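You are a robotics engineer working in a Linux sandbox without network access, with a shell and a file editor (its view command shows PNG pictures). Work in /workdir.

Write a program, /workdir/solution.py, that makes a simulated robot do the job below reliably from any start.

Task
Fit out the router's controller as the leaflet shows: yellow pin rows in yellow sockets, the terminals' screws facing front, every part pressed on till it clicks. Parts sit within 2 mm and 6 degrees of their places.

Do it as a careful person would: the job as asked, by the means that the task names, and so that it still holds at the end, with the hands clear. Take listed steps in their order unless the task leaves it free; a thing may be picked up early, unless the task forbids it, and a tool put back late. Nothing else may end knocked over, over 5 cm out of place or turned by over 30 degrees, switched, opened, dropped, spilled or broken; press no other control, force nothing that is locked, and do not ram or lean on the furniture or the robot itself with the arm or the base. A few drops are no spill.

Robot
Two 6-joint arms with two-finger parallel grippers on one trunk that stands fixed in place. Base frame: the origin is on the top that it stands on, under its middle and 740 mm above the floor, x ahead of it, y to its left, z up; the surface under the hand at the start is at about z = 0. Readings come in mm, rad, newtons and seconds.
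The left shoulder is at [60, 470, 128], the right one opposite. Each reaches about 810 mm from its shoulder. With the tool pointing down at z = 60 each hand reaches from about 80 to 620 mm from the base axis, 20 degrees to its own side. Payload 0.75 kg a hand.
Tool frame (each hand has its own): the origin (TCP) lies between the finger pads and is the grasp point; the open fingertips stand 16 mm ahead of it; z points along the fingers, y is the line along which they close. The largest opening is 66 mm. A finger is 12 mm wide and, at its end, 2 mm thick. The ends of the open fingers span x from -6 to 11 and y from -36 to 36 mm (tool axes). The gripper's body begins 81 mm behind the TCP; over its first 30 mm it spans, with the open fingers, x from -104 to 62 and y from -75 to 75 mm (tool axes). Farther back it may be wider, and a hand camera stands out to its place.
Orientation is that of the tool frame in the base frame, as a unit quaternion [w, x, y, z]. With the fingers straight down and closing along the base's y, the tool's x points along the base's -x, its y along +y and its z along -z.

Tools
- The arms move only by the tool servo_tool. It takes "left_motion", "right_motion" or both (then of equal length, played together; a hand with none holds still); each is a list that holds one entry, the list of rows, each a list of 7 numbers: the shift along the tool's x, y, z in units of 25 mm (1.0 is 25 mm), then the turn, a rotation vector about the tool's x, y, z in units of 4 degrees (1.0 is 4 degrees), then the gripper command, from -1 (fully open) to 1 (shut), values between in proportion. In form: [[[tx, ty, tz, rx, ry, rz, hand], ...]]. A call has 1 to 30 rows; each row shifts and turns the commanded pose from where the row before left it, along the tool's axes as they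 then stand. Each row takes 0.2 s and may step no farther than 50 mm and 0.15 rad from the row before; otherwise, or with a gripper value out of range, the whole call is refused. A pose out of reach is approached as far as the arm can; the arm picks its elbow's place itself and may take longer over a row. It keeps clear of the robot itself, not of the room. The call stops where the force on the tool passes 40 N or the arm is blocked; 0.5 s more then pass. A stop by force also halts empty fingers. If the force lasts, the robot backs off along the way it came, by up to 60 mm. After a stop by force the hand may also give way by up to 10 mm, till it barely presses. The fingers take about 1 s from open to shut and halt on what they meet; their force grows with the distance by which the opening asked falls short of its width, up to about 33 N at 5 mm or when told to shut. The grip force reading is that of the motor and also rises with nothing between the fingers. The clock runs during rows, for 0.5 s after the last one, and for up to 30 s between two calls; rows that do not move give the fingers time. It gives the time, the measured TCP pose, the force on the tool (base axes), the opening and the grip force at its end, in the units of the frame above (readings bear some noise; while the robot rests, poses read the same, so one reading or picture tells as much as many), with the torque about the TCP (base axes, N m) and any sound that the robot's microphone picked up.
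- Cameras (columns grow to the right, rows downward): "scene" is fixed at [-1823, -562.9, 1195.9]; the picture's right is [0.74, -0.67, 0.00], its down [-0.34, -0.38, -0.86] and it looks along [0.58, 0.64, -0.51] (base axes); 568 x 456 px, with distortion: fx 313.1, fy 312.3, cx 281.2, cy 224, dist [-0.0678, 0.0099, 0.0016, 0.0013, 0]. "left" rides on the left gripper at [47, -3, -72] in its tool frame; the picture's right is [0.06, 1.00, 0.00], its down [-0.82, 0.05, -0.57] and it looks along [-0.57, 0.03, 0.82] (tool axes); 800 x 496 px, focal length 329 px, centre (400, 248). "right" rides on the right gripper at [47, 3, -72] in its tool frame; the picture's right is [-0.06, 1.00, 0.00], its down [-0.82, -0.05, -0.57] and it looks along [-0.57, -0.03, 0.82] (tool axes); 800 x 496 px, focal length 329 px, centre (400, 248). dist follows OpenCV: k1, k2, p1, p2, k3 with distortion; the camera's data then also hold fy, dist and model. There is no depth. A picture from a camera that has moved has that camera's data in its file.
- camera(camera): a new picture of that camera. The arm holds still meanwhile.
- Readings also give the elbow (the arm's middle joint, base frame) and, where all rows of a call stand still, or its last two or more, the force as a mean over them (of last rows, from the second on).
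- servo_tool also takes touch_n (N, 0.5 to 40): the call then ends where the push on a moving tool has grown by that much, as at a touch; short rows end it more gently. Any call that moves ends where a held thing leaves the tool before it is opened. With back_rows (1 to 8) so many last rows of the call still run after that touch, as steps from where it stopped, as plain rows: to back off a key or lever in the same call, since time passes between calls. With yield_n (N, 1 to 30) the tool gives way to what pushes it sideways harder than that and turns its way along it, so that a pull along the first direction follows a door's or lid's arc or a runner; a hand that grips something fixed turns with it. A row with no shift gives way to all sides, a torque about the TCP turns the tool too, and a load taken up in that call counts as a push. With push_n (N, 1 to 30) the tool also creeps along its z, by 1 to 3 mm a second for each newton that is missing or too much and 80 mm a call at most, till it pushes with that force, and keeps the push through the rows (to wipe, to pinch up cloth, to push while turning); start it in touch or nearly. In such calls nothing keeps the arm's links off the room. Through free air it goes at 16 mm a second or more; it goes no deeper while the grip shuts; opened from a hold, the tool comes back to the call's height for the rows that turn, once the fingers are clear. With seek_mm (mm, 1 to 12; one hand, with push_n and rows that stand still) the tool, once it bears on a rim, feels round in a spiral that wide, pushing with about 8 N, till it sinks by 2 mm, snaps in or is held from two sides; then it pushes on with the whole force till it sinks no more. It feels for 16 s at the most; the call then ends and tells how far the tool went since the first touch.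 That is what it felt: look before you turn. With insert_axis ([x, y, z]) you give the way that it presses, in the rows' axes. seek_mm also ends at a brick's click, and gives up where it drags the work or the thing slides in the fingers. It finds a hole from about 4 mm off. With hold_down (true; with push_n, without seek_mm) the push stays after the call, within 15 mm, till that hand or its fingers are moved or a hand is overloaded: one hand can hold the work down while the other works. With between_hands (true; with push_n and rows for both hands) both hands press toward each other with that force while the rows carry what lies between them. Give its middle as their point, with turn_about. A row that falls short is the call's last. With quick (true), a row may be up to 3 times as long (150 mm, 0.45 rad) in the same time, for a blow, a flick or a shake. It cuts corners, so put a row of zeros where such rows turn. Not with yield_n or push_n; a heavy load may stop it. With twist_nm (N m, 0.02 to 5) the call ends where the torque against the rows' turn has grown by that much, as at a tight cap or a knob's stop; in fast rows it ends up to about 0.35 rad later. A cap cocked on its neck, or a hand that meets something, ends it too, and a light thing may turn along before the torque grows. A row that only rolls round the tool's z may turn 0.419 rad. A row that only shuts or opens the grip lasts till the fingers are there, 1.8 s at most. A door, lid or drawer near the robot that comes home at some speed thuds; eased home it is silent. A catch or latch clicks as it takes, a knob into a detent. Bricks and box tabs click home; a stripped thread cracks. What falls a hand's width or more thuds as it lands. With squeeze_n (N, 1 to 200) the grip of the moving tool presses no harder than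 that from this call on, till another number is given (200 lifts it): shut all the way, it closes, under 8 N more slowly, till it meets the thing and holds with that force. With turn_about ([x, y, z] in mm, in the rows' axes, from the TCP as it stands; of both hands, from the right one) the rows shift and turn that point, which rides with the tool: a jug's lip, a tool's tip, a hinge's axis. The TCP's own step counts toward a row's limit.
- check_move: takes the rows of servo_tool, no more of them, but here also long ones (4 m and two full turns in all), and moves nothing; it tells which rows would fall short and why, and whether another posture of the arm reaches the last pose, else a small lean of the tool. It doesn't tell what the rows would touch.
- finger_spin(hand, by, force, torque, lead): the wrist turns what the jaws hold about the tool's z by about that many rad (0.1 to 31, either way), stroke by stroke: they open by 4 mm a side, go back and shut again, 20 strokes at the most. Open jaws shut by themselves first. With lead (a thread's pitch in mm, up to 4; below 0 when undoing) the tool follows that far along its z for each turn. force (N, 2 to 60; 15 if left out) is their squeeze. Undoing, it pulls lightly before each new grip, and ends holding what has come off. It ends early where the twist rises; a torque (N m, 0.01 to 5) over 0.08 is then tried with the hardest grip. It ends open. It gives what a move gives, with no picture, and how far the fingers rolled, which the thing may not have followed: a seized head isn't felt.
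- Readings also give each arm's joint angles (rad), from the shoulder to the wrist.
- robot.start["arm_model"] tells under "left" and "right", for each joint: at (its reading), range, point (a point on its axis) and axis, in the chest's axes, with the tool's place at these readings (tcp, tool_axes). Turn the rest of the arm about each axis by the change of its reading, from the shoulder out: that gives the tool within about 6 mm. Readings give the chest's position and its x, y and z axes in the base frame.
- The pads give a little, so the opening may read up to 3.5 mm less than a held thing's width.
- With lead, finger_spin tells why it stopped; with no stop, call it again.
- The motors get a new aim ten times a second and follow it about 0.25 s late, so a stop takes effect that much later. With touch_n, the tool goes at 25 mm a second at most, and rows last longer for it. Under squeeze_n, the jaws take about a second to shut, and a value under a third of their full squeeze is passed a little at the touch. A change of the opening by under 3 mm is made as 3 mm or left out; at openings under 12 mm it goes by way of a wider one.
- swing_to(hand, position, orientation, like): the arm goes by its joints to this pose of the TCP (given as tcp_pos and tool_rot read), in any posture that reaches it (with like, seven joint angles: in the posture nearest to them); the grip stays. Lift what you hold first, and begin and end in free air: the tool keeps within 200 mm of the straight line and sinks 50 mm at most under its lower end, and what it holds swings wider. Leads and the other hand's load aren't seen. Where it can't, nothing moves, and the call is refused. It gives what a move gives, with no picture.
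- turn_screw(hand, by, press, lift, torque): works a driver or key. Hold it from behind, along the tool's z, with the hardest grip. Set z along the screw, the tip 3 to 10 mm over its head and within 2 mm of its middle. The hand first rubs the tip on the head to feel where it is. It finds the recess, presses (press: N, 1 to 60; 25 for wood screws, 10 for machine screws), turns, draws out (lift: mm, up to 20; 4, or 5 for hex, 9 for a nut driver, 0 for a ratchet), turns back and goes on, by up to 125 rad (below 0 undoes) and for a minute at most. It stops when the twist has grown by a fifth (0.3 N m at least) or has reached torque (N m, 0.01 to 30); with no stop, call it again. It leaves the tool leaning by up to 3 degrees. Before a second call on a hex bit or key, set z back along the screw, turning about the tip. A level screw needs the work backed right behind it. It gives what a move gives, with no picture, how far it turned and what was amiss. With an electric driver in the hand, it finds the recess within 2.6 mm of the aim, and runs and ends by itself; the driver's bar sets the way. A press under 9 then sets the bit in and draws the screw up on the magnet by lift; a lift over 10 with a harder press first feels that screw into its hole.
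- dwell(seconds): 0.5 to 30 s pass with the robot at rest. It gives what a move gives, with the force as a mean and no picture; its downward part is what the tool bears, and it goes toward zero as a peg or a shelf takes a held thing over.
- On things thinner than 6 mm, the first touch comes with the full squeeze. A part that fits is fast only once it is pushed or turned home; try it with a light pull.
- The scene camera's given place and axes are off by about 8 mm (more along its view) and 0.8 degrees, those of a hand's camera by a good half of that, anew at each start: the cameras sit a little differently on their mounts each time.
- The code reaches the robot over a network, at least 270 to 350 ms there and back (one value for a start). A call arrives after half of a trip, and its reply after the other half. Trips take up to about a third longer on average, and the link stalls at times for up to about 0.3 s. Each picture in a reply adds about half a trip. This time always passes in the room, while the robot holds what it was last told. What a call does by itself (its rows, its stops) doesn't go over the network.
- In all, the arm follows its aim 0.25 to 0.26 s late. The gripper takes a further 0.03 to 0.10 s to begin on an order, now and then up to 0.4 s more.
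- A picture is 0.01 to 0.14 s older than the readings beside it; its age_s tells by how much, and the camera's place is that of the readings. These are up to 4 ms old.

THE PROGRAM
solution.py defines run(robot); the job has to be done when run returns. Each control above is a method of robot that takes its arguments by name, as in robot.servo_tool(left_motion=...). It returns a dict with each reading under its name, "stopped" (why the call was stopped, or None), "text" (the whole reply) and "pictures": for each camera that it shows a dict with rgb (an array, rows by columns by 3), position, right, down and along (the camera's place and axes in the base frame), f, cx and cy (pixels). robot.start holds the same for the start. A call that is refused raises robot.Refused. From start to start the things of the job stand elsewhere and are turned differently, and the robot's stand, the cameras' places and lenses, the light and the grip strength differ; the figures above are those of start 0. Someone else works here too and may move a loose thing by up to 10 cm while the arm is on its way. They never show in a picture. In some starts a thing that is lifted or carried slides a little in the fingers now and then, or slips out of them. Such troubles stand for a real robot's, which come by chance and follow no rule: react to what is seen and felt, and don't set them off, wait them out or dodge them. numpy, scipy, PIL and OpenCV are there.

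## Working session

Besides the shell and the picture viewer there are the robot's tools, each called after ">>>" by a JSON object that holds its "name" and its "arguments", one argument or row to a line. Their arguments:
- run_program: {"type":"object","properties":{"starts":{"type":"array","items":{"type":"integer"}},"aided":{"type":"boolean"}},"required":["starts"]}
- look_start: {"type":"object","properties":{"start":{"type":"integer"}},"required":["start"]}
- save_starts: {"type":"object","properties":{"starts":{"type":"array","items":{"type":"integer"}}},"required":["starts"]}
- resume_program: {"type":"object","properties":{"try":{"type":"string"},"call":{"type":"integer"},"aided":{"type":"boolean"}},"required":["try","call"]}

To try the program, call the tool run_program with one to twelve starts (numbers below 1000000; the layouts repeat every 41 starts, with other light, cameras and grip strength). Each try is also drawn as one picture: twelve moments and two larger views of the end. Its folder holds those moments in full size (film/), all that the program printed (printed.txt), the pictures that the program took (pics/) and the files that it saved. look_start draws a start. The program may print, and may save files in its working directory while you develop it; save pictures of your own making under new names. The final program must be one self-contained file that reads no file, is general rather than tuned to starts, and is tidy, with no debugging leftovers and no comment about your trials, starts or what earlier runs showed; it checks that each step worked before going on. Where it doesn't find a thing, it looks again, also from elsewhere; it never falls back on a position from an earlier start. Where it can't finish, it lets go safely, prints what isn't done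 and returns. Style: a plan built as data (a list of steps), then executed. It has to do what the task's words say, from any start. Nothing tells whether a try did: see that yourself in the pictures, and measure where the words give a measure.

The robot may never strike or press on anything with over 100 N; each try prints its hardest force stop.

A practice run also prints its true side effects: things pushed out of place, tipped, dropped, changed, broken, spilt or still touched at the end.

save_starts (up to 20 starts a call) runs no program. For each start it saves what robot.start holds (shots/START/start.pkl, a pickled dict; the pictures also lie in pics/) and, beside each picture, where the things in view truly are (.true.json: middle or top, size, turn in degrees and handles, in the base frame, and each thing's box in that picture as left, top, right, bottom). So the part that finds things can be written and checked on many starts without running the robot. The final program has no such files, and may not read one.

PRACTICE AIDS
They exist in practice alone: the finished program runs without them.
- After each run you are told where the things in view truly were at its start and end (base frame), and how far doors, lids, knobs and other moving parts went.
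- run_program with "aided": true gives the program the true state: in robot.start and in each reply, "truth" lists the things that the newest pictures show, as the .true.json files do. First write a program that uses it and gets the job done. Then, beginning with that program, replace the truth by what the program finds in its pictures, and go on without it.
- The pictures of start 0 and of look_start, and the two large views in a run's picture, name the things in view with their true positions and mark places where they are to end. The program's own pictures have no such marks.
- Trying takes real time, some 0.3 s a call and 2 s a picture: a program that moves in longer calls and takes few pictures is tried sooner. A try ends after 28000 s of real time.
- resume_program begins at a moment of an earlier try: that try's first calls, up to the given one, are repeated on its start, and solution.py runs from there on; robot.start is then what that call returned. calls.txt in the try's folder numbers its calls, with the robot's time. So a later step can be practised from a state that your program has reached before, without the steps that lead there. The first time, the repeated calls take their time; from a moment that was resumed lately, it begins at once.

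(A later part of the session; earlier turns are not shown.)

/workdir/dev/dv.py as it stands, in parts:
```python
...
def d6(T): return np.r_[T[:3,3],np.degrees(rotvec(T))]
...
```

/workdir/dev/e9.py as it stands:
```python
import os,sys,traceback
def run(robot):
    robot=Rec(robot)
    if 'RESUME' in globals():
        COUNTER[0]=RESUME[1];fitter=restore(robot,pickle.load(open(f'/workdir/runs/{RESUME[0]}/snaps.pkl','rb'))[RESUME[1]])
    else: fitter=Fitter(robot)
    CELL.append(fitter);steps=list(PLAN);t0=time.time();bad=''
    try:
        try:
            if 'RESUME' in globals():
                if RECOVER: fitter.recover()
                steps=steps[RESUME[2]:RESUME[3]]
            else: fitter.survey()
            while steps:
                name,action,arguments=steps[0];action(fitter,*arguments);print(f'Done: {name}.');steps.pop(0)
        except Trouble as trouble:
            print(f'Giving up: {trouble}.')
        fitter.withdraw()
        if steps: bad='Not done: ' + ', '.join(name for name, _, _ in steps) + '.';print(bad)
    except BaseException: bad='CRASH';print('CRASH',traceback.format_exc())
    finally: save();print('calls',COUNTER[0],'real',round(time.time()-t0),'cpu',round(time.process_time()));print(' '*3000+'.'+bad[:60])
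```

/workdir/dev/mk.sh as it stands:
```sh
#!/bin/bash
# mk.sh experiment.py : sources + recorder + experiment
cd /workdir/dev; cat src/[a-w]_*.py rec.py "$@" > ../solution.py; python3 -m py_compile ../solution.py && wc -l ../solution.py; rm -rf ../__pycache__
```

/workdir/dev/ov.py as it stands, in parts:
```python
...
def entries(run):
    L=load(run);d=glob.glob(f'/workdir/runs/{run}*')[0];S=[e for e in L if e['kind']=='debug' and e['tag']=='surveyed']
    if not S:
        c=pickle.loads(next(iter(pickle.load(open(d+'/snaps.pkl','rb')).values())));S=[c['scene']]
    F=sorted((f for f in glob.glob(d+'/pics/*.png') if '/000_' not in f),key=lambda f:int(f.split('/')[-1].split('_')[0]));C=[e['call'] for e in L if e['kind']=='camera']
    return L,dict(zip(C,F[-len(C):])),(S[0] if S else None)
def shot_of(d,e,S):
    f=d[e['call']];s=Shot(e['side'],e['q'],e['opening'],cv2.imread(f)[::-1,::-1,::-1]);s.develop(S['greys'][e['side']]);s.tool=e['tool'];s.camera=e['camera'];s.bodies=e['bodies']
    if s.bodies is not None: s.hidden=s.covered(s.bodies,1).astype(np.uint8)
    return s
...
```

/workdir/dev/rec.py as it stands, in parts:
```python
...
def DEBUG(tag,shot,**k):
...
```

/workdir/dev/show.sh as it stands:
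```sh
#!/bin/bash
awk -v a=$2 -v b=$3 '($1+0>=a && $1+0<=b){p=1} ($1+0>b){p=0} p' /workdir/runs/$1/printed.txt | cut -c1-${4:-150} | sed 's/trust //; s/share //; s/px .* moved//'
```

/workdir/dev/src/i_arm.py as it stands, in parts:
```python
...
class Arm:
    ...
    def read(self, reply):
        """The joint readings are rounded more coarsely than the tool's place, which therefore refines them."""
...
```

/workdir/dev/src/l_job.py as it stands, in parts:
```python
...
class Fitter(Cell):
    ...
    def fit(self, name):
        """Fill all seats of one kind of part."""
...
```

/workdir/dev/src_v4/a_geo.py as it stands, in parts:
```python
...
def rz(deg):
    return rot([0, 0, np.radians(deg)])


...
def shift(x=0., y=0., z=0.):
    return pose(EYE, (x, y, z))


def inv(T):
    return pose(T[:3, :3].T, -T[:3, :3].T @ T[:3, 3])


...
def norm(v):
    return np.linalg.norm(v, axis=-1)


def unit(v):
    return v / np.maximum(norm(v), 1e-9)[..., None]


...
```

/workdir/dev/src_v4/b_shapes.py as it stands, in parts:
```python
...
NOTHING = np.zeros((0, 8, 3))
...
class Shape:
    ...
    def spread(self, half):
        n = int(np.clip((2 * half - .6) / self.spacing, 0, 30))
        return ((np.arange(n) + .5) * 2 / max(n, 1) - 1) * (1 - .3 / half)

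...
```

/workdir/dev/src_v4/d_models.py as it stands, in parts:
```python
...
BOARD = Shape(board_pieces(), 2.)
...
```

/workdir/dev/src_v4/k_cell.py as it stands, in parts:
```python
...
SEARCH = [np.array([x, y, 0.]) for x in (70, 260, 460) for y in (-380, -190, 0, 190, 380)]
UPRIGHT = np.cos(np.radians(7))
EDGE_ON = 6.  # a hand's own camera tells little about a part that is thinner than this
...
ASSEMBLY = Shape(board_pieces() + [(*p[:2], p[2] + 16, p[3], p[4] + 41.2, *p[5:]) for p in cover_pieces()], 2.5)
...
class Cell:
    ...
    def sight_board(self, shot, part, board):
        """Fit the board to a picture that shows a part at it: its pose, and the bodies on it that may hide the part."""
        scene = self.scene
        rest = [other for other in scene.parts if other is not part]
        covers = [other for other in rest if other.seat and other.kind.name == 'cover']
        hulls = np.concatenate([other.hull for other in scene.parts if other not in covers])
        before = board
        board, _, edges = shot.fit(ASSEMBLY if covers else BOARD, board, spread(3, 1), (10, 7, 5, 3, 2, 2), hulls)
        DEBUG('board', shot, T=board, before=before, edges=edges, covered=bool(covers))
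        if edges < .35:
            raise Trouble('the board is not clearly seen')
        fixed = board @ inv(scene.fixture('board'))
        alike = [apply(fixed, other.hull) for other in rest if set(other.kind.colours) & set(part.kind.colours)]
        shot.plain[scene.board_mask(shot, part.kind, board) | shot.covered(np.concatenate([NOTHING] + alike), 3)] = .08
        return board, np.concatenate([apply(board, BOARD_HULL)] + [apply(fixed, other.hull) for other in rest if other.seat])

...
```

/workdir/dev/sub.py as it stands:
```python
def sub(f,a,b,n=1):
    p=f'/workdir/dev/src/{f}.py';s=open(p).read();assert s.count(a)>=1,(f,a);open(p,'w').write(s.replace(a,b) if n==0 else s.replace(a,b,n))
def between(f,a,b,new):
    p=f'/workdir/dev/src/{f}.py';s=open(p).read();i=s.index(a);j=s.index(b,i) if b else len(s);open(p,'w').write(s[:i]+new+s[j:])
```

```bash
cd /workdir/dev; export OMP_NUM_THREADS=1 OPENBLAS_NUM_THREADS=1; python3 ov.py 029_start47 1 285 359; grep "board edges" ../runs/029_start47/printed.txt | awk '{print $1,$4,$8,$9,$10,$11,$12,$13}' | tr -d '[],' | awk 'NR%2==0' | head -40 | tr '\n' ';'; cat src/c_vision.py | sed -n 60,163p
```

```text
59 0.73 0.3 0.4 0.2 0.0 0.0 -0.0;70 0.73 3.5 0.5 5.8 0.4 -0.3 0.0;105 0.71 0.6 -0.4 0.5 0.5 -0.1 0.3;117 0.74 3.7 0.2 5.7 0.3 -0.2 0.1;158 0.76 -0.1 0.1 0.0 0.0 0.0 0.0;164 0.71 0.1 -0.2 -0.1 0.0 -0.0 0.0;196 0.78 0.5 -0.5 1.2 0.1 0.2 -0.0;201 0.71 0.0 -0.1 0.3 -0.0 -0.0 0.0;231 0.75 0.5 -0.1 1.0 -0.0 0.0 -0.0;236 0.73 -0.0 -0.2 0.3 0.0 0.0 -0.0;242 0.74 0.0 -0.2 0.1 -0.0 0.0 -0.0;256 0.74 0.4 -0.3 0.9 -0.0 0.1 0.0;289 0.22 0.6 -0.3 2.2 -0.7 1.9 -0.7;311 0.66 0.0 -0.3 -0.1 -0.0 -0.0 0.0;324 0.73 0.4 -0.3 0.9 0.2 0.2 0.0;367 0.25 1.1 -1.6 -1.8 1.4 0.6 -0.4;418 0.25 0.7 -2.0 -2.2 0.6 -0.2 -0.1;475 0.65 5.7 -0.9 1.1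 -0.0 -0.2 -0.5;478 0.66 5.6 -0.8 1.0 -0.0 -0.0 -0.5;482 0.66 5.8 -0.7 0.8 -0.0 -0.0 -0.5;507 0.72 0.6 -1.1 1.1 0.1 -0.1 -0.0;512 0.69 -0.1 -0.0 -0.1 0.0 0.1 0.0;534 0.69 0.2 -0.8 1.0 0.2 0.1 -0.1;539 0.68 -0.0 0.3 0.1 -0.0 0.0 -0.0;563 0.7 0.4 -0.9 0.9 0.1 0.0 0.0;568 0.66 0.3 -0.2 0.1 0.0 -0.0 -0.0;607 0.51 2.6 0.8 3.8 0.3 0.1 -0.0;612 0.69 0.1 0.2 -0.3 -0.0 -0.0 -0.0;623 0.67 0.8 -0.2 0.7 0.0 0.2 0.1;629 0.66 0.3 -0.3 0.5 0.3 0.1 -0.1;634 0.74 0.8 -0.6 0.9 0.0 0.2 0.0;638 0.77 1.1 -0.8 0.8 0.0 0.3 0.1;644 0.79 0.7 -0.6 1.0 0.0 0.2 0.0;662 0.5 0.7 0.0 0.1 -0.0 0.2 0.2;667 0.5 0.7 -0.0 0.2 0.0 0.0 0.2;673 0.54 0.7 -0.0 0.3 -0.0 -0.1 0.2;679 0.54 0.6 -0.0 0.2 -0.0 0.1 0.2;696 0.62 0.1 -0.1 0.5 0.2 0.4 -0.0;713 0.79 0.1 -0.3 -0.3 -0.0 0.0 -0.0;719 0.76 0.1 0.0 0.3 -0.0 -0.0 -0.0;    at = project(C)
    run = project(apply(V, P + .1 * tangent)) - at
    ok = (C[:, 2] > 20) & in_frame(at) & (norm(run) * C[:, 2] / FOCAL > .025)
    ok[ok] = shape.cast(eye, sight_lines(at[ok]) @ back[:3, :3].T)[0] > C[ok, 2] - .4
    ok[ok] = ~blockers.hide(camera[:3, 3], apply(T, P[ok]))
    P, at, owner, normal = P[ok], at[ok], owner[ok], unit(run[ok])[:, ::-1] * [-1, 1]
    probes = at + np.array([-clear, -.3, .3, clear])[:, None, None] * normal
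    depth, piece, face = (a.reshape(4, -1) for a in shape.cast(eye, sight_lines(probes.reshape(-1, 2)) @ back[:3, :3].T))
    depth, material = np.minimum(depth, 1e5), shape.material[piece]
    same = (material[1:] == material[:-1]) & ((piece[1:3] < 0).any(0) | (
        (face[1:] == face[:-1]) & (np.abs(np.diff(depth, axis=0)) < [[8], [1.5], [8]])))
    ok = same[0] & ~same[1] & same[2] & (piece[1:3] == owner).any(0) & (material[1:3] != MATERIAL['pins']).all(0)
    return P[ok], at[ok], normal[ok], material[1:3, ok], owner[ok]


def find_edges(image, at, normal, sides, reach):
    """Look along each normal for the step between the two materials: where it is, and how sure that is."""
    offsets = np.arange(-reach - 2, reach + 2.01, .5)
    line = at[:, None] + offsets[:, None] * normal[:, None]
    along = (normal[:, ::-1] * [1, -1])[:, None]
    profile = sum(sample(image, line + k * along, cv2.INTER_CUBIC) for k in (-1, 0, 1)) / 3
    slope = norm(profile[:, 2:] - profile[:, :-2])
    a, b, c = slope[:, 1:-3], slope[:, 2:-2], slope[:, 3:-1]
    index = colour_index(profile)
    belief = 1
    for own, other, colours in ((sides[0], sides[1], index[:, :-6]), (sides[1], sides[0], index[:, 6:])):
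        belief = belief * np.where(own[:, None] >= 0, .1 + .9 * SUITS[own[:, None], colours],
                                   1 - .6 * SUITS[other[:, None], colours])
    score = ((b > a) & (b >= c)) * np.sqrt(np.minimum(b, 30)) * belief * np.exp(-(offsets[3:-3] / reach) ** 2)
    best = np.arange(len(at)), score.argmax(1)
    a, b, c = a[best], b[best], c[best]
    found = offsets[3:-3][best[1]] + np.clip(.25 * (a - c) / np.minimum(a - 2 * b + c, -1e-6), -.5, .5)
    return at + found[:, None] * normal, np.clip((b - 3) / 9, 0, 1) * belief[best] ** .4 * (score[best] > 0)


def edge_gradient(points, normal, camera):
    """How far each edge point moves along its normal in the picture as it moves in space."""
    C = apply(inv(camera), points)
    return np.c_[normal, -(normal * C[:, :2]).sum(1) / C[:, 2]] * (FOCAL / C[:, 2:]) @ camera[:3, :3].T


def fit(shape, T, covariance, image, camera, blockers, plain, reaches, start=None):
    """Lay the shape's edges on the picture's, given a prior pose: new pose, covariance and share of edges met.

    Its outline counts by the weights in plain, which are low where something of the same colour lies behind it.
    """
    prior, stiffness, quality = T, np.linalg.inv(covariance), 0.
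    T = T if start is None else start
    H, view = stiffness, inv(camera)
    for reach in reaches:
        P, at, normal, sides, _ = visible_edges(shape, T, camera, blockers)
        if len(P) < 12:
            return prior, covariance, 0.
        target, sure = find_edges(image, at, normal, sides, reach)
        worth = np.where((sides < 0).any(0), plain[at[:, 1].astype(int), at[:, 0].astype(int)], 1)
        for _ in range(3):
            W, middle = apply(T, P), apply(T, shape.middle)
            miss = ((target - project(apply(view, W))) * normal).sum(1)
            g = edge_gradient(W, normal, camera)
            J = np.c_[g, np.cross(W - middle, g)]
            weight = worth * sure / (1 + (miss / (.25 * reach)) ** 2) * 3 / reach
            H = stiffness + J.T @ (J * weight[:, None])
            T = nudge(T, np.linalg.solve(H, J.T @ (weight * miss) - stiffness @ offset(T, prior, shape.middle)), middle)
        quality = float(worth @ (np.minimum(2 * sure, 1) * (np.abs(miss) < .8)) / (worth.sum() + 5))
    return T, np.linalg.inv(H), quality


def fit_fingers(image, mount, opening):
    """Where the camera sits on the hand, from the outline of the fingers: pose, covariance and share of edges met."""
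    grey = image.mean(2)
    dark = cv2.morphologyEx((grey < 72).astype(np.uint8), cv2.MORPH_OPEN, np.ones((3, 3), np.uint8))
    _, labels, stats, _ = cv2.connectedComponentsWithStats(dark)
    rows, columns = np.nonzero((stats[labels, cv2.CC_STAT_AREA] > 8000) & (dark > 0))
    corners = finger_corners(opening, back=-15.)
    tips, lines = corners[:, 7], []
    for tip in tips:
        side = np.sign(project(apply(inv(mount), tip))[0] - CENTRE[0])
        own = (columns - CENTRE[0]) * side > 0
        if not own.any():
            return mount, spread(6, .5), 0.
        i = np.argmax(np.where(own, rows - .35 * side * columns, -1e9))
        lines.append(unit(mount[:3, :3] @ sight_lines(np.array([columns[i], rows[i]], float))))
    across = [EYE - np.outer(d, d) for d in lines]
    prior, stiffness = mount, np.linalg.inv(spread(8, .5))
    mount = pose(mount, np.linalg.solve(sum(across), sum(A @ tip for A, tip in zip(across, tips))))
    share = np.linspace(.12, .88, 16)[:, None]
    edges = [(c[i], c[j], c.mean(0)) for c in corners for i, j in ((4, 0), (4, 6), (7, 3))]
    P = np.concatenate([a + share * (b - a) for a, b, _ in edges])
    ahead, inside = (np.repeat(x, len(share), 0) for x in ([b - a for a, b, _ in edges], [m for _, _, m in edges]))
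    sides = np.tile([[MATERIAL['black']], [-1]], len(P))
    for reach in (10, 7, 4, 3, 2, 2):
        at, view = project(apply(inv(mount), P)), inv(mount)
        normal = unit(project(apply(view, P + .01 * ahead)) - at)[:, ::-1] * [-1, 1]
        normal *= np.sign((normal * (at - project(apply(view, inside)))).sum(1))[:, None]
        target, sure = find_edges(image, at, normal, sides, reach)
        for _ in range(3):
            miss = ((target - project(apply(inv(mount), P))) * normal).sum(1)
            g = -edge_gradient(P, normal, mount)
            J = np.c_[g, np.cross(P - mount[:3, 3], g)]
            weight = sure / (1 + (miss / (.25 * reach)) ** 2)
            H = stiffness + J.T @ (J * weight[:, None])
            x = np.linalg.solve(H, J.T @ (weight * miss) - stiffness @ offset(mount, prior, np.zeros(3)))
            mount = nudge(mount, x, mount[:3, 3])
    return mount, np.linalg.inv(H), float(np.mean((sure > .3) & (np.abs(miss) < 1)))
```

View /tmp/v/o.png

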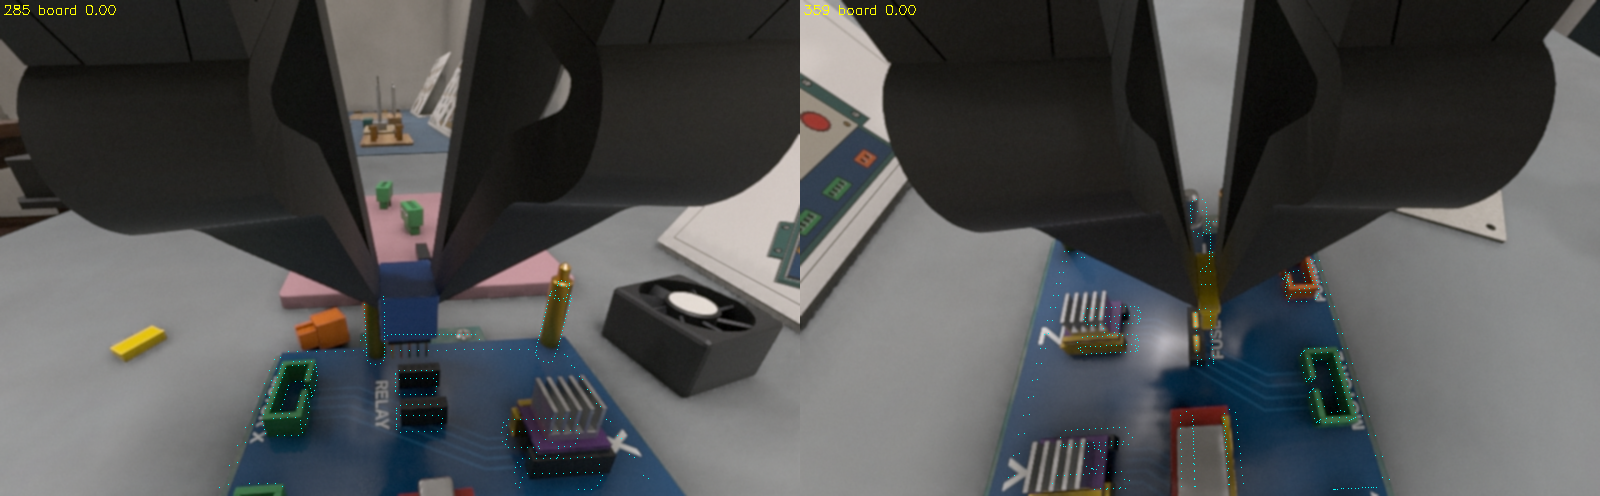

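```bash
cd /workdir/dev; export OMP_NUM_THREADS=1 OPENBLAS_NUM_THREADS=1; sed -n 1,58p src/c_vision.py; cat src/e_find.py; cat src/g_calibration.py
```

```text
# ---------------------------------------------------------------- pictures (turned upright, fingers at the top)

FOCAL, CENTRE, WIDTH, HEIGHT = 329.2, np.array([399.5, 247.5]), 800, 496


def project(points):
    return points[..., :2] / np.maximum(points[..., 2:], 1e-3) * FOCAL + CENTRE


def sight_lines(pixels):
    return np.concatenate([(pixels - CENTRE) / FOCAL, np.ones(pixels.shape[:-1] + (1,))], -1)


def in_frame(pixels, border=6):
    return (np.abs(pixels - CENTRE) < CENTRE - border).all(-1)


def sample(image, pixels, how=cv2.INTER_LINEAR):
    grid = pixels.astype(np.float32)
    return cv2.remap(image, grid[..., 0], grid[..., 1], how, borderMode=cv2.BORDER_REPLICATE)


def camera_pose(picture):
    axes = np.array([-np.asarray(picture['right']), -np.asarray(picture['down']), picture['along']]).T
    return pose(square_up(axes), picture['position'])


def table_grey(images):
    """The table's colour as this camera shows it."""
    pixels = np.concatenate([image[300::4, ::4].reshape(-1, 3) for image in images]).astype(np.float32)
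    plain = pixels[(pixels.min(1) > 70) & (pixels.max(1) < 185) & (np.ptp(pixels, axis=1) < .2 * pixels.max(1))]
    return np.median(plain, 0)


def spread(mm, deg):
    """Covariance of a pose from its standard deviations along and about the axes."""
    return np.diag(np.r_[np.ones(3) * mm, np.radians(np.ones(3) * deg)] ** 2)


def nudge(T, x, about):
    """T shifted by x[:3] and turned by x[3:] about a point, all in the outer frame."""
    R = rot(x[3:])
    return pose(R, about + x[:3] - R @ about) @ T


def offset(T, origin, point):
    """The nudge that takes the pose origin to T, about a point of the thing."""
    return np.r_[apply(T, point) - apply(origin, point), rotvec(T[:3, :3] @ origin[:3, :3].T)]


def visible_edges(shape, T, camera, blockers, clear=1.8):
    """The shape's edge points that a camera can see, with the materials on their two sides."""
    V = inv(camera) @ T
    back = inv(V)
    eye = back[:3, 3]
    P, tangent, owner = shape.outline(eye)


# ---------------------------------------------------------------- finding things in a picture

class Shot:
    """A picture from one hand's camera, with that arm's joint readings."""

    def __init__(self, side, q, opening, rgb):
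        self.side, self.q, self.opening, self.rgb = side, q, opening, rgb
        self.image = self.index = self.tool = self.camera = self.bodies = self.hidden = None
        self.plain = np.ones((HEIGHT, WIDTH), np.float32)

    def develop(self, grey):
        self.image = cv2.GaussianBlur(self.rgb.astype(np.float32) * (128 / grey).astype(np.float32), (0, 0), .6)
        self.index = colour_index(self.image)

    def place(self, tool, mount, others=NOTHING):
        """Set where the picture was taken from, and which bodies besides the fingers stand in the view."""
        self.tool, self.camera = tool, tool @ mount
        self.bodies = np.concatenate([apply(tool, finger_outline(self.opening)), others])
        self.hidden = self.covered(self.bodies, 1).astype(np.uint8)

    def fit(self, shape, T, covariance, reaches, others=NOTHING, start=None):
        return fit(shape, T, covariance, self.image, self.camera, Solids(np.concatenate([self.bodies, others])),
                   self.plain, reaches, start)

    def pixels(self, points):
        return project(apply(inv(self.camera), points))

    def ground(self, pixels, height):
        """Where the sight lines through these pixels meet a level plane."""
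        rays = sight_lines(np.asarray(pixels, float)) @ self.camera[:3, :3].T
        return self.camera[:3, 3] + rays * (height - self.camera[2, 3]) / np.minimum(rays[..., 2:], -.05)

    def covered(self, corners, grow=0):
        """Mask of the pixels that these bodies cover."""
        mask = np.zeros((HEIGHT, WIDTH), np.uint8)
        for body in apply(inv(self.camera), np.reshape(corners, (-1, 8, 3))):
            front, behind = body[body[:, 2] > 3], body[body[:, 2] <= 3]
            if len(front):
                cuts = [a + (b - a) * (a[2] - 3) / (a[2] - b[2]) for a in front for b in behind]
                outline = np.clip(project(np.array([*front, *cuts])), -2e4, 2e4).round().astype(np.int32)
                cv2.fillConvexPoly(mask, cv2.convexHull(outline), 1)
        return cv2.dilate(mask, np.ones((2 * grow + 1, 2 * grow + 1), np.uint8)) > 0


def find_plate(shots, suits, size, height, turns, near=-100., far=700.):
    """The best place for a level rectangle of one colour: its pose on the table, and how well it matches."""
    pitch, corner = 4., np.array([-100., -600.])
    grid = np.stack(np.meshgrid(np.arange(200), np.arange(300), indexing='ij'), -1) * pitch + corner
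    total, count = 0, 0
    for shot in shots:
        points = apply(inv(shot.camera), np.dstack([grid, np.full(grid.shape[:2], height)]))
        at = project(points)
        seen = in_frame(at) & (points[..., 2] > 20) & (sample(shot.hidden, at, cv2.INTER_NEAREST) == 0)
        total, count = total + (2 * sample(cv2.blur(suits[shot.index], (3, 3)), at) - 1) * seen, count + seen
    plan = (total / np.maximum(count, 1)).astype(np.float32)
    reach = int(norm(np.array(size)) / 2 / pitch) + 6
    cells = np.stack(np.meshgrid(*[np.arange(-reach, reach + 1)] * 2, indexing='ij'), -1) * pitch
    best = (-1., None)
    for turn in turns:
        outside = (np.abs(cells @ rz(turn)[:2, :2]) - np.array(size) / 2).max(2)
        inner, ring = outside < 0, (outside > 0) & (outside < 20)
        score = cv2.filter2D(plan, -1, (inner * 1. - ring) / (inner.sum() + ring.sum()), borderType=cv2.BORDER_CONSTANT)
        score[(grid[..., 0] < near) | (grid[..., 0] > far)] = -.5
        cell = np.unravel_index(score.argmax(), score.shape)
        if score[cell] > best[0]:
            best = (float(score[cell]), pose(rz(turn), (*grid[cell], 0)))
    return best[::-1]


# ---------------------------------------------------------------- calibration

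def weight_torques(side, q):
    """What the arm's own weight loads each joint with (N m)."""
    tool, points, axes = chain(side, q)
    s, e, w = points[[0, 2, 3]]
    masses = np.array([.8, .8, .67])[:, None]
    centres = np.array([s + .68 * (e - s), e + .58 * (w - e), w + 70 * tool[:3, 2] - 15 * tool[:3, 0]])
    beyond = np.arange(6)[:, None] <= [1, 3, 5]
    moments = np.cross(centres - points[:, None], -9.81e-3 * masses * UP)
    return np.einsum('jmk,jk,jm->j', moments, axes, beyond)


class Calibration:
    """Where the hands truly are for given readings, fitted to all sightings of things that lie still on the table.

    Each arm has six joint offsets, six joint sags and a small shift and turn of the hand on the wrist.
    """
    USUAL = np.r_[np.zeros(9), .025, .025, np.zeros(7)]
    SPREAD = np.r_[[.035] * 6, 1e-4, .004, .004, .015, .015, .015, [.6] * 3, [.004] * 3]

    def __init__(self):
        self.terms = {side: self.USUAL.copy() for side in SHOULDER}
        self.marks, self.sightings = {}, []

    def true_joints(self, side, q):
        return q + self.terms[side][:6] + self.terms[side][6:12] * weight_torques(side, q)

    def tool(self, side, q):
        return forward(side, self.true_joints(side, q)) @ step(self.terms[side][12:])

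    def joints(self, side, T):
        """The readings at which the tool truly has this pose, or None."""
        q = inverse(side, T @ inv(step(self.terms[side][12:])))
        if q is None:
            return None
        reading = q
        for _ in range(2):
            reading = reading + q - self.true_joints(side, reading)
        return reading

    def mark(self, name):
        x, y, turn = self.marks[name]
        return pose(about_z(turn), (x, y, 0))

    def note(self, name, shape, shot, T, covariance):
        self.marks.setdefault(name, np.r_[T[:2, 3], np.arctan2(T[1, 0], T[0, 0])])
        self.sightings.append((name, shape.middle, shot.side, shot.q, weight_torques(shot.side, shot.q),
                               inv(shot.tool) @ T, np.linalg.inv(4 * covariance + spread(.4, .08))))

    def solve(self, rounds=2):
        names = list(self.marks)
        arms = {side: slice(18 * i, 18 * i + 18) for i, side in enumerate(self.terms)}
        marks = {name: slice(36 + 3 * i, 39 + 3 * i) for i, name in enumerate(names)}
        firm = np.r_[self.SPREAD ** -2, self.SPREAD ** -2, np.full(3 * len(names), 1e-4)]
        for _ in range(rounds):
            H = np.diag(firm)
            b = firm * np.concatenate([self.USUAL - x for x in self.terms.values()] + [np.zeros(3 * len(names))])
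            for name, middle, side, q, load, relative, weight in self.sightings:
                terms = self.terms[side]
                tool, points, axes = chain(side, q + terms[:6] + terms[6:12] * load)
                seen, R = tool @ step(terms[12:]) @ relative, tool[:3, :3].T
                miss, at = offset(seen, self.mark(name), middle), apply(seen, middle)
                by_joint = np.c_[np.cross(axes, at - points), axes]
                J = np.zeros((len(b), 6))
                J[arms[side]] = np.r_[by_joint, by_joint * load[:, None], np.c_[R, 0 * R],
                                      np.c_[np.cross(R, at - tool[:3, 3]), R]]
                J[marks[name]] = -np.eye(6)[[0, 1, 5]]
                weighted = J @ weight / (1 + np.sqrt(miss @ weight @ miss) / 4)
                H, b = H + weighted @ J.T, b - weighted @ miss
            change = np.linalg.solve(H, b)
            for side in arms:
                self.terms[side] += change[arms[side]]
            for name in marks:
                self.marks[name] += change[marks[name]]
```

```bash
cd /workdir/dev; export OMP_NUM_THREADS=1 OPENBLAS_NUM_THREADS=1; cat > t83.py <<'EOF'
# board restarts
from ov import *
rng=np.random.default_rng(0)
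def best(s,shape,T,mode):
    fits=[]
    for x,y in mode:
        off=s.camera[:3,:3]@[x,y,0]
        fits.append(s.fit(shape,T,spread(4,1),(10,7,5,3,2,2),NOTHING,shift(*off)@T))
        if fits[-1][2]>.55: break
    return max(fits,key=lambda f:f[2]),len(fits)
M=[(0,0)]+[tuple((rz(a)@[7,0,0])[:2]) for a in range(0,360,45)]
L,d,S=entries('029_start47')
for e in L:
    if e['kind']=='debug' and e['tag']=='board' and e['edges']<.4:
        s=shot_of(d,e,S);t=time.time();(T,_,q),n=best(s,BOARD,e['before'],M);print(e['call'],round(q,2),n,d6(T@inv(e['before']))[3:],(T[:3,3]-e['before'][:3,3]).round(1),round(time.time()-t,1))
res=[]
for run in ('029_start47','029_start48','029_start42'):
    L,d,S=entries(run);E=[e for e in L if e['kind']=='debug' and e['tag']=='board' and e['edges']>.45]
    for e in E[::5]:
        s=shot_of(d,e,S);shape=ASSEMBLY if e['covered'] else BOARD
        for mag in (6,9,12):
            T0=shift(*unit(rng.normal(size=3))*mag)@e['T'];r=[]
            for mode in (M[:1],M):
                (T,_,q),n=best(s,shape,T0,mode);err=norm(T[:3,3]-e['T'][:3,3]);r+=[err<1.5,err>=1.5 and q>.35]
            res.append([mag]+r)
res=np.array(res)
for mag in (6,9,12): print(mag,len(res)//3,res[res[:,0]==mag,1:].sum(0))
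EOF
python3 t83.py; python3 - <<'EOF'
import re,glob,numpy as np
for f in sorted(glob.glob('/workdir/runs/02[5679]_*/printed.txt')):
    m=[np.linalg.norm(eval(x)[:3]) for x in re.findall(r'board edges 0\.[4-9].*moved (\[.*\])',open(f).read())]
    if m: print(f.split('/')[3][9:],round(max(m),1),end='; ')
EOF
```

```text
285 0.62 8 [-0.2  -0.14 -0.02] [3.1 0.3 6.1] 0.8
289 0.61 8 [-0.21 -0.17 -0.01] [3.3 0.2 6.3] 0.8
359 0.52 9 [ 0.51 -0.05  0.02] [3.9 0.6 5.4] 1.2
367 0.54 9 [ 0.54 -0.07  0.03] [4.1 0.8 5.6] 1.2
410 0.52 9 [ 0.49 -0.04  0.02] [4.  0.6 5.5] 1.2
418 0.53 9 [ 0.51 -0.02 -0.01] [4.1 0.6 5.5] 1.2
6 45 [19  2 40  0]
9 45 [ 6  2 31  2]
12 45 [ 3  1 18  4]
14 2.4; 15 4.6; 16 4.9; 17 4.5; 18 2.5; 19 3.1; 41 3.5; 44 3.5; 46 3.2; 50 3.5; 51 4.5; 54 4.7; 42 4.4; 43 2.7; 45 5.6; 47 6.9; 48 2.9; 49 4.3; 
```

```bash
cd /workdir/dev; export OMP_NUM_THREADS=1 OPENBLAS_NUM_THREADS=1; sed -i 's/^M=.*/M=[(0,0)]+[tuple((rz(a)@[r,0,0])[:2]) for r,n in ((5,60),(10,30)) for a in range(0,360,n)]/' t83.py; python3 t83.py | tail -6; cat > ed_tmp.py <<'EOF'
from sub import *
between('k_cell','''        before = board
''','''        if edges < .35''','''        fits = []
        for aside in RINGS @ shot.camera[:3, :3].T:
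            fits.append(shot.fit(ASSEMBLY if covers else BOARD, board, spread(3, 1), (10, 7, 5, 3, 2, 2), hulls, shift(*aside) @ board))
            if fits[-1][2] > .55:
                break
        DEBUG('board', shot, T=max(fits, key=lambda found: found[2])[0], before=board, edges=max(found[2] for found in fits), covered=bool(covers))
        board, _, edges = max(fits, key=lambda found: found[2])
''')
sub('k_cell','''UPRIGHT =''','''RINGS = np.array([rz(a) @ [radius, 0, 0] for radius, pitch in ((0, 360), (5, 60), (10, 30)) for a in range(0, 360, pitch)])
UPRIGHT =''')
EOF
python3 ed_tmp.py; ./mk.sh e9.py; ./show.sh 029_start47 137 180 | grep -v pressed
```

```text
367 0.53 19 [ 0.54 -0.07  0.03] [4.1 0.8 5.6] 2.6
410 0.52 19 [ 0.5  -0.05  0.02] [4.  0.6 5.5] 2.6
418 0.53 19 [ 0.51 -0.03 -0.  ] [4.1 0.6 5.5] 2.6
6 45 [19  2 43  1]
9 45 [ 6  2 34  2]
12 45 [ 3  1 32  3]
2320 ../solution.py
137 inspect driver 0.48 0.90  [-0.0, 0.0, -0.0, 0.0, -0.0, 0.0]
137 PASS driver side right cost 5.62 width 14.2 opening 28.2
141 inspect driver 0.61 0.90  [0.0, -0.0, 0.0, -0.0, -0.0, -0.0]
143 close_in driver 0.84 1.00 moved [-3.2, -3.4, -0.3, -0.6, 0.1, 0.0]
145 close_in driver 0.82 1.00 moved [-0.8, -0.2, 0.6, 0.2, -0.0, 0.2]
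147 close_in driver 0.79 1.00 moved [-0.4, 0.1, 0.3, -0.1, 0.0, 0.1]
149 gripped opening 12.7 width 14.2 miss [1.04, 0.05, -0.07]
153 inspect driver 0.45 0.67  [-0.3, -0.1, 0.3, 0.3, -0.3, 0.5]
153 SEAT driver side right cost 3.39 y 46.0 opening 27.7 tool [-0.1, -10.0, 30.8, -109.9, -110.6, -30.5]
156 board edges 0.72 covered False moved [4.2, -0.3, 5.5, 0.1, -0.0, 0.1]
156 inspect driver 0.28 0.67  [0.0, 0.0, 0.0, 0.0, 0.0, 0.0]
156 gauge miss [-3.4, -0.08, 22.84] worst 3.42 tilt 0.16
158 board edges 0.76 covered False moved [-0.1, 0.1, 0.0, 0.0, 0.0, 0.0]
158 inspect driver 0.17 0.67  [0.0, 0.0, 0.0, 0.0, 0.0, 0.0]
158 gauge miss [0.86, -0.71, 15.09] worst 1.13 tilt 0.09
161 board edges 0.7 covered False moved [0.1, -0.2, -0.1, -0.0, -0.0, 0.0]
161 inspect driver 0.22 0.67  [0.0, 0.0, 0.0, 0.0, 0.0, 0.0]
161 gauge miss [0.82, -0.06, 7.39] worst 0.84 tilt 0.09
164 board edges 0.71 covered False moved [0.1, -0.2, -0.1, 0.0, -0.0, 0.0]
164 inspect driver 0.22 0.67  [-0.0, 0.0, 0.0, 0.0, 0.0, 0.0]
164 gauge miss [0.72, -0.04, 7.25] worst 0.73 tilt 0.11
174 board edges 0.72 covered False moved [0.2, 0.0, -0.2, 0.0, -0.0, -0.0]
174 inspect driver 0.00 0.67  [-0.0, -0.0, -0.0, 0.0, -0.0, -0.0]
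Backing off: the driver is not in the hand as expected.
177 inspect driver 0.31 0.74  [1.2, 0.2, 0.7, -1.2, 15.3, 1.0]
177 PUT driver side right place [180.0, 30.0, 0.0, 0.0, 0.0, 31.0]
```

>>> {"name": "run_program", "arguments": {
  "starts": [52,53,55,56,84,88],
  "aided": true
}}

```text
start 52: the program ran to its end; ended at 1406 s after 574 calls; force stops 0; side effects: none; picture: runs/034_start52/film.png
truly, at the start (base frame, mm): stepper driver middle [246.0, 179.0, 17.0], turned -107.0 degrees; stepper driver middle [359.0, 217.0, 11.0], turned -4.0 degrees; stepper driver middle [340.0, 96.0, 11.0], turned -121.0 degrees; relay middle [365.0, 167.0, 8.0], turned -64.0 degrees; fuse middle [337.0, -5.0, 2.0], turned 12.0 degrees; motor terminal middle [268.0, 107.0, 21.0], turned -90.0 degrees; motor terminal middle [232.0, 117.0, 16.0], turned -179.0 degrees; cover middle [25.0, -205.0, 8.0], turned 121.0 degrees; fan middle [359.0, -453.0, 14.0], turned 162.0 degrees; speed knob middle [366.0, -88.0, 9.0], turned 116.0 degrees; controller leaflet middle [507.0, -164.0, 133.0], turned -85.0 degrees
truly, at the end (base frame, mm): relay middle [212.0, -34.0, 24.0], turned 90.0 degrees; motor terminal middle [167.0, -32.0, 22.0], turned -89.0 degrees; motor terminal middle [167.0, -76.0, 22.0], turned -89.0 degrees; motor terminal middle [167.0, -120.0, 22.0], turned -89.0 degrees; power terminal middle [167.0, -166.0, 22.0], turned -89.0 degrees; cover middle [233.0, -100.0, 50.0], turned -90.0 degrees; fan middle [233.0, -100.0, 59.0], turned -89.0 degrees; speed knob middle [212.0, -174.0, 55.0], turned 36.0 degrees; controller leaflet middle [507.0, -164.0, 133.0], turned -85.0 degrees; stop pin middle [230.0, -658.0, 26.0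], turned -90.0 degrees; heel post middle [285.0, -680.0, 31.0], turned -90.0 degrees; rest button middle [175.0, -658.0, 21.0], turned -90.0 degrees; stop pin middle [230.0, -710.0, 26.0], turned -90.0 degrees; heel post middle [285.0, -740.0, 31.0], turned -90.0 degrees
                                                                                                                                                                                                                                                                                                                                                                                                                                                                                                                                                                                                                                                                                                                                                                                                                                                                                                                                                                                                                                                                                                                                                                                                                                                                                                                                                                                                                                                                                                                                                                                                                                                                                                                                                                                                                                                                                                                                                                                                                                                                                                                                                                                                               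                                                                                                                                                                                                                                                                                                                                                                                   .

start 53: the program ran to its end; ended at 1277 s after 558 calls; force stops 0; side effects: none; picture: runs/034_start53/film.png
truly, at the start (base frame, mm): stepper driver middle [411.0, -24.0, 7.0], turned -2.0 degrees; stepper driver middle [330.0, 277.0, 17.0], turned 27.0 degrees; stepper driver middle [263.0, -138.0, 17.0], turned 37.0 degrees; processor module middle [562.0, 246.0, 8.0], turned -123.0 degrees; relay middle [400.0, 169.0, 18.0], turned 139.0 degrees; motor terminal middle [309.0, 230.0, 21.0], turned -92.0 degrees; motor terminal middle [372.0, 236.0, 21.0], turned -91.0 degrees; motor terminal middle [274.0, 168.0, 21.0], turned -116.0 degrees; power terminal middle [309.0, 128.0, 21.0], turned -81.0 degrees; cover middle [175.0, -267.0, 8.0], turned 27.0 degrees; fan middle [457.0, -146.0, 14.0], turned -178.0 degrees; speed knob middle [312.0, -330.0, 9.0], turned -59.0 degrees; controller leaflet middle [615.0, -24.0, 133.0], turned -89.0 degrees
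truly, at the end (base frame, mm): processor module middle [312.0, -41.0, 20.0], turned -89.0 degrees; relay middle [312.0, 16.0, 24.0], turned 91.0 degrees; fuse middle [312.0, -91.0, 21.0], turned -90.0 degrees; motor terminal middle [267.0, 18.0, 22.0], turned -90.0 degrees; motor terminal middle [267.0, -70.0, 22.0], turned -89.0 degrees; motor terminal middle [267.0, -26.0, 22.0], turned -90.0 degrees; power terminal middle [267.0, -116.0, 22.0], turned -89.0 degrees; cover middle [333.0, -50.0, 50.0], turned -90.0 degrees; fan middle [333.0, -50.0, 59.0], turned -180.0 degrees; speed knob middle [312.0, -124.0, 55.0], turned -100.0 degrees; rest button middle [275.0, -608.0, 21.0], turned -90.0 degrees; stop pin middle [330.0, -608.0, 26.0], turned -90.0 degrees; heel post middle [385.0, -630.0, 31.0], turned -90.0 degrees; rest button middle [275.0, -660.0, 21.0], turned -90.0 degrees; stop pin middle [330.0, -660.0, 26.0], turned -90.0 degrees; heel post middle [385.0, -690.0, 31.0], turned -90.0 degrees
                                                                                                                                                                                                                                                                                                                                                                                                                                                                                                                                                                                                                                                                                                                                                                                                                                                                                                                                                                                                                                                                                                                                                                                                                                                                                                                                                                                                                           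                                                                                                                                                                                                                                                                                                                                                                                                                                                                                                                                                                                                                                                                                                                                                                                                                                                                                                                                                                                                                                                                                                                                                                       .

start 55: the program ran to its end; ended at 1704 s after 725 calls; force stops 0; side effects: none; picture: runs/034_start55/film.png
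truly, at the start (base frame, mm): stepper driver middle [451.0, 162.0, 11.0], turned 1.0 degrees; stepper driver middle [424.0, 288.0, 11.0], turned -88.0 degrees; stepper driver middle [347.0, 38.0, 17.0], turned 40.0 degrees; fuse middle [297.0, -13.0, 12.0], turned -94.0 degrees; motor terminal middle [344.0, 126.0, 21.0], turned -58.0 degrees; motor terminal middle [352.0, 200.0, 21.0], turned -109.0 degrees; motor terminal middle [302.0, 194.0, 16.0], turned -91.0 degrees; cover middle [206.0, -370.0, 8.0], turned 101.0 degrees; fan middle [439.0, -408.0, 14.0], turned 103.0 degrees; speed knob middle [323.0, -251.0, 9.0], turned 64.0 degrees; controller leaflet middle [574.0, -26.0, 133.0], turned -87.0 degrees
truly, at the end (base frame, mm): relay middle [312.0, 16.0, 24.0], turned -89.0 degrees; motor terminal middle [267.0, -70.0, 22.0], turned -89.0 degrees; motor terminal middle [267.0, -26.0, 22.0], turned -89.0 degrees; motor terminal middle [267.0, 18.0, 22.0], turned -90.0 degrees; power terminal middle [267.0, -116.0, 22.0], turned -89.0 degrees; cover middle [333.0, -50.0, 50.0], turned -90.0 degrees; fan middle [333.0, -50.0, 59.0], turned 91.0 degrees; speed knob middle [312.0, -124.0, 55.0], turned 26.0 degrees; rest button middle [275.0, -608.0, 21.0], turned -90.0 degrees; stop pin middle [330.0, -608.0, 26.0], turned -90.0 degrees; heel post middle [385.0, -630.0, 31.0], turned -90.0 degrees; rest button middle [275.0, -660.0, 21.0], turned -90.0 degrees; stop pin middle [330.0, -660.0, 26.0], turned -90.0 degrees; heel post middle [385.0, -690.0, 31.0], turned -90.0 degrees; rest button middle [275.0, -712.0, 21.0], turned -90.0 degrees; stop pin middle [330.0, -712.0, 26.0], turned -90.0 degrees
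                                                                                                                                                                                                                                                                                                                                                                                                                                                                                                                                                                                                                                                                                                                                                                                                                                                                                                                                                                                                                                                                                                                                                                                                                                                                                                                                                                                                                                                                                                                                                                                                                                                                                                                                                                                                                                                                                                                                                                                                                                                                                                                                                                                                                                                                                                                                                                                                                                                                                                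                                                                                                  .

start 56: the program ran to its end; ended at 1408 s after 594 calls; force stops 0; side effects: none; picture: runs/034_start56/film.png
truly, at the start (base frame, mm): stepper driver middle [323.0, 244.0, 17.0], turned 69.0 degrees; stepper driver middle [424.0, -40.0, 11.0], turned 144.0 degrees; processor module middle [181.0, 68.0, 8.0], turned 117.0 degrees; relay middle [368.0, 7.0, 18.0], turned 83.0 degrees; fuse middle [477.0, 344.0, 2.0], turned -112.0 degrees; motor terminal middle [356.0, 289.0, 16.0], turned -136.0 degrees; motor terminal middle [381.0, 221.0, 21.0], turned -71.0 degrees; motor terminal middle [342.0, 201.0, 21.0], turned -77.0 degrees; power terminal middle [269.0, 124.0, 9.0], turned 173.0 degrees; cover middle [286.0, -244.0, 8.0], turned -72.0 degrees; fan middle [459.0, -107.0, 14.0], turned 87.0 degrees; speed knob middle [484.0, -178.0, 9.0], turned 126.0 degrees; controller leaflet middle [623.0, 46.0, 133.0], turned -88.0 degrees
truly, at the end (base frame, mm): stepper driver middle [351.0, 0.0, 23.0], turned -90.0 degrees; processor module middle [312.0, 9.0, 21.0], turned -90.0 degrees; relay middle [312.0, 66.0, 24.0], turned -88.0 degrees; fuse middle [312.0, -42.0, 21.0], turned 91.0 degrees; motor terminal middle [267.0, -20.0, 22.0], turned -88.0 degrees; motor terminal middle [267.0, 68.0, 22.0], turned -89.0 degrees; motor terminal middle [267.0, 24.0, 22.0], turned -89.0 degrees; power terminal middle [267.0, -66.0, 22.0], turned -89.0 degrees; cover middle [333.0, 0.0, 50.0], turned -90.0 degrees; fan middle [333.0, 0.0, 59.0], turned 90.0 degrees; speed knob middle [312.0, -74.0, 55.0], turned 107.0 degrees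; rest button middle [275.0, -558.0, 21.0], turned -90.0 degrees; stop pin middle [330.0, -558.0, 26.0], turned -90.0 degrees; heel post middle [385.0, -580.0, 31.0], turned -90.0 degrees; rest button middle [275.0, -610.0, 21.0], turned -90.0 degrees; stop pin middle [330.0, -610.0, 26.0], turned -90.0 degrees
                                                                                                                                                                                                                                                                                                                                                                                                                                                                                                                                                                                                                                                                                                                                                                                                                                                                                                                                                                                                                                                                                                                                                                                                                                                                                                                                                                                                                                                                                                                                                                                                                                                                                                                                                                                                                                                                                                                                                                                                                                                                                                                                                                       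                                                                                                                                                                                                                                                                                                                                                                                                                           .

start 84: the program ran to its end; ended at 1328 s after 592 calls; force stops 0; side effects: none; picture: runs/034_start84/film.png
truly, at the start (base frame, mm): stepper driver middle [303.0, 145.0, 17.0], turned 0.0 degrees; stepper driver middle [375.0, 198.0, 7.0], turned 176.0 degrees; stepper driver middle [395.0, 157.0, 11.0], turned -150.0 degrees; motor terminal middle [303.0, 105.0, 21.0], turned -83.0 degrees; cover middle [223.0, -286.0, 8.0], turned 7.0 degrees; fan middle [396.0, -263.0, 14.0], turned 132.0 degrees; speed knob middle [439.0, -369.0, 9.0], turned 159.0 degrees; controller leaflet middle [560.0, -71.0, 133.0], turned -88.0 degrees
truly, at the end (base frame, mm): relay middle [262.0, -34.0, 24.0], turned 90.0 degrees; motor terminal middle [217.0, -76.0, 22.0], turned -89.0 degrees; motor terminal middle [217.0, -32.0, 22.0], turned -90.0 degrees; motor terminal middle [217.0, -120.0, 22.0], turned -89.0 degrees; power terminal middle [217.0, -166.0, 22.0], turned -89.0 degrees; cover middle [283.0, -100.0, 50.0], turned -90.0 degrees; fan middle [283.0, -100.0, 60.0], turned 1.0 degrees; speed knob middle [262.0, -174.0, 55.0], turned 161.0 degrees; stop pin middle [280.0, -658.0, 26.0], turned -90.0 degrees; rest button middle [225.0, -658.0, 21.0], turned -90.0 degrees; heel post middle [335.0, -680.0, 31.0], turned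 -90.0 degrees; stop pin middle [280.0, -710.0, 26.0], turned -90.0 degrees; rest button middle [225.0, -710.0, 21.0], turned -90.0 degrees; heel post middle [335.0, -740.0, 31.0], turned -90.0 degrees
                                                                                                                                                                                                                                                                                                                                                                                                                                                                                                                                                                                                                                                                                                                                                                                                                                                                                                                                                                                                                                                                                                                                                                                                                                                                                                                                                                                                                                                                                                                                                                                                                                                                                                                                                                                                                                                                                                                                                                                                                                                                                                                                                                                                                                                                                      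                                                                                                                                                                                                                                                                                                            .

start 88: the program ran to its end; ended at 1408 s after 595 calls; force stops 0; side effects: none; picture: runs/034_start88/film.png
truly, at the start (base frame, mm): stepper driver middle [452.0, 339.0, 11.0], turned 36.0 degrees; stepper driver middle [375.0, 236.0, 17.0], turned 8.0 degrees; stepper driver middle [421.0, 387.0, 11.0], turned 160.0 degrees; processor module middle [425.0, 248.0, 12.0], turned -36.0 degrees; relay middle [282.0, 216.0, 18.0], turned 50.0 degrees; motor terminal middle [322.0, 274.0, 21.0], turned -79.0 degrees; motor terminal middle [302.0, 339.0, 21.0], turned -101.0 degrees; motor terminal middle [358.0, 283.0, 21.0], turned -66.0 degrees; power terminal middle [269.0, 160.0, 9.0], turned 114.0 degrees; cover middle [145.0, -144.0, 8.0], turned 62.0 degrees; fan middle [427.0, 140.0, 14.0], turned -77.0 degrees; speed knob middle [441.0, -159.0, 9.0], turned 45.0 degrees; controller leaflet middle [584.0, 30.0, 133.0], turned -94.0 degrees
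truly, at the end (base frame, mm): processor module middle [312.0, 59.0, 20.0], turned -89.0 degrees; motor terminal middle [267.0, 30.0, 22.0], turned -90.0 degrees; motor terminal middle [267.0, 74.0, 22.0], turned -90.0 degrees; cover middle [333.0, 50.0, 50.0], turned -90.0 degrees; fan middle [333.0, 50.0, 60.0], turned -90.0 degrees; speed knob middle [312.0, -24.0, 55.0], turned 5.0 degrees; rest button middle [275.0, -508.0, 21.0], turned -90.0 degrees; stop pin middle [330.0, -508.0, 26.0], turned -90.0 degrees; heel post middle [385.0, -530.0, 31.0], turned -90.0 degrees; rest button middle [275.0, -560.0, 21.0], turned -90.0 degrees; stop pin middle [330.0, -560.0, 26.0], turned -90.0 degrees; heel post middle [385.0, -590.0, 31.0], turned -90.0 degrees; rest button middle [275.0, -612.0, 21.0], turned -90.0 degrees; stop pin middle [330.0, -612.0, 26.0], turned -90.0 degrees
                                                                                                                                                                                                                                                                                                                                                                                                                                                                                                                                                                                                                                                                                                                                                                                                                                                                                                                                                                                                                                                                                                                                                                                                                                                                                                                                                                                                                                                                                                                                                           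                                                                                                                                                                                                                                                                                                                                                                                                                                                                                                                                                                                                                                                                                                                                                                                                                                                                                                                                                                                                                                       .
```

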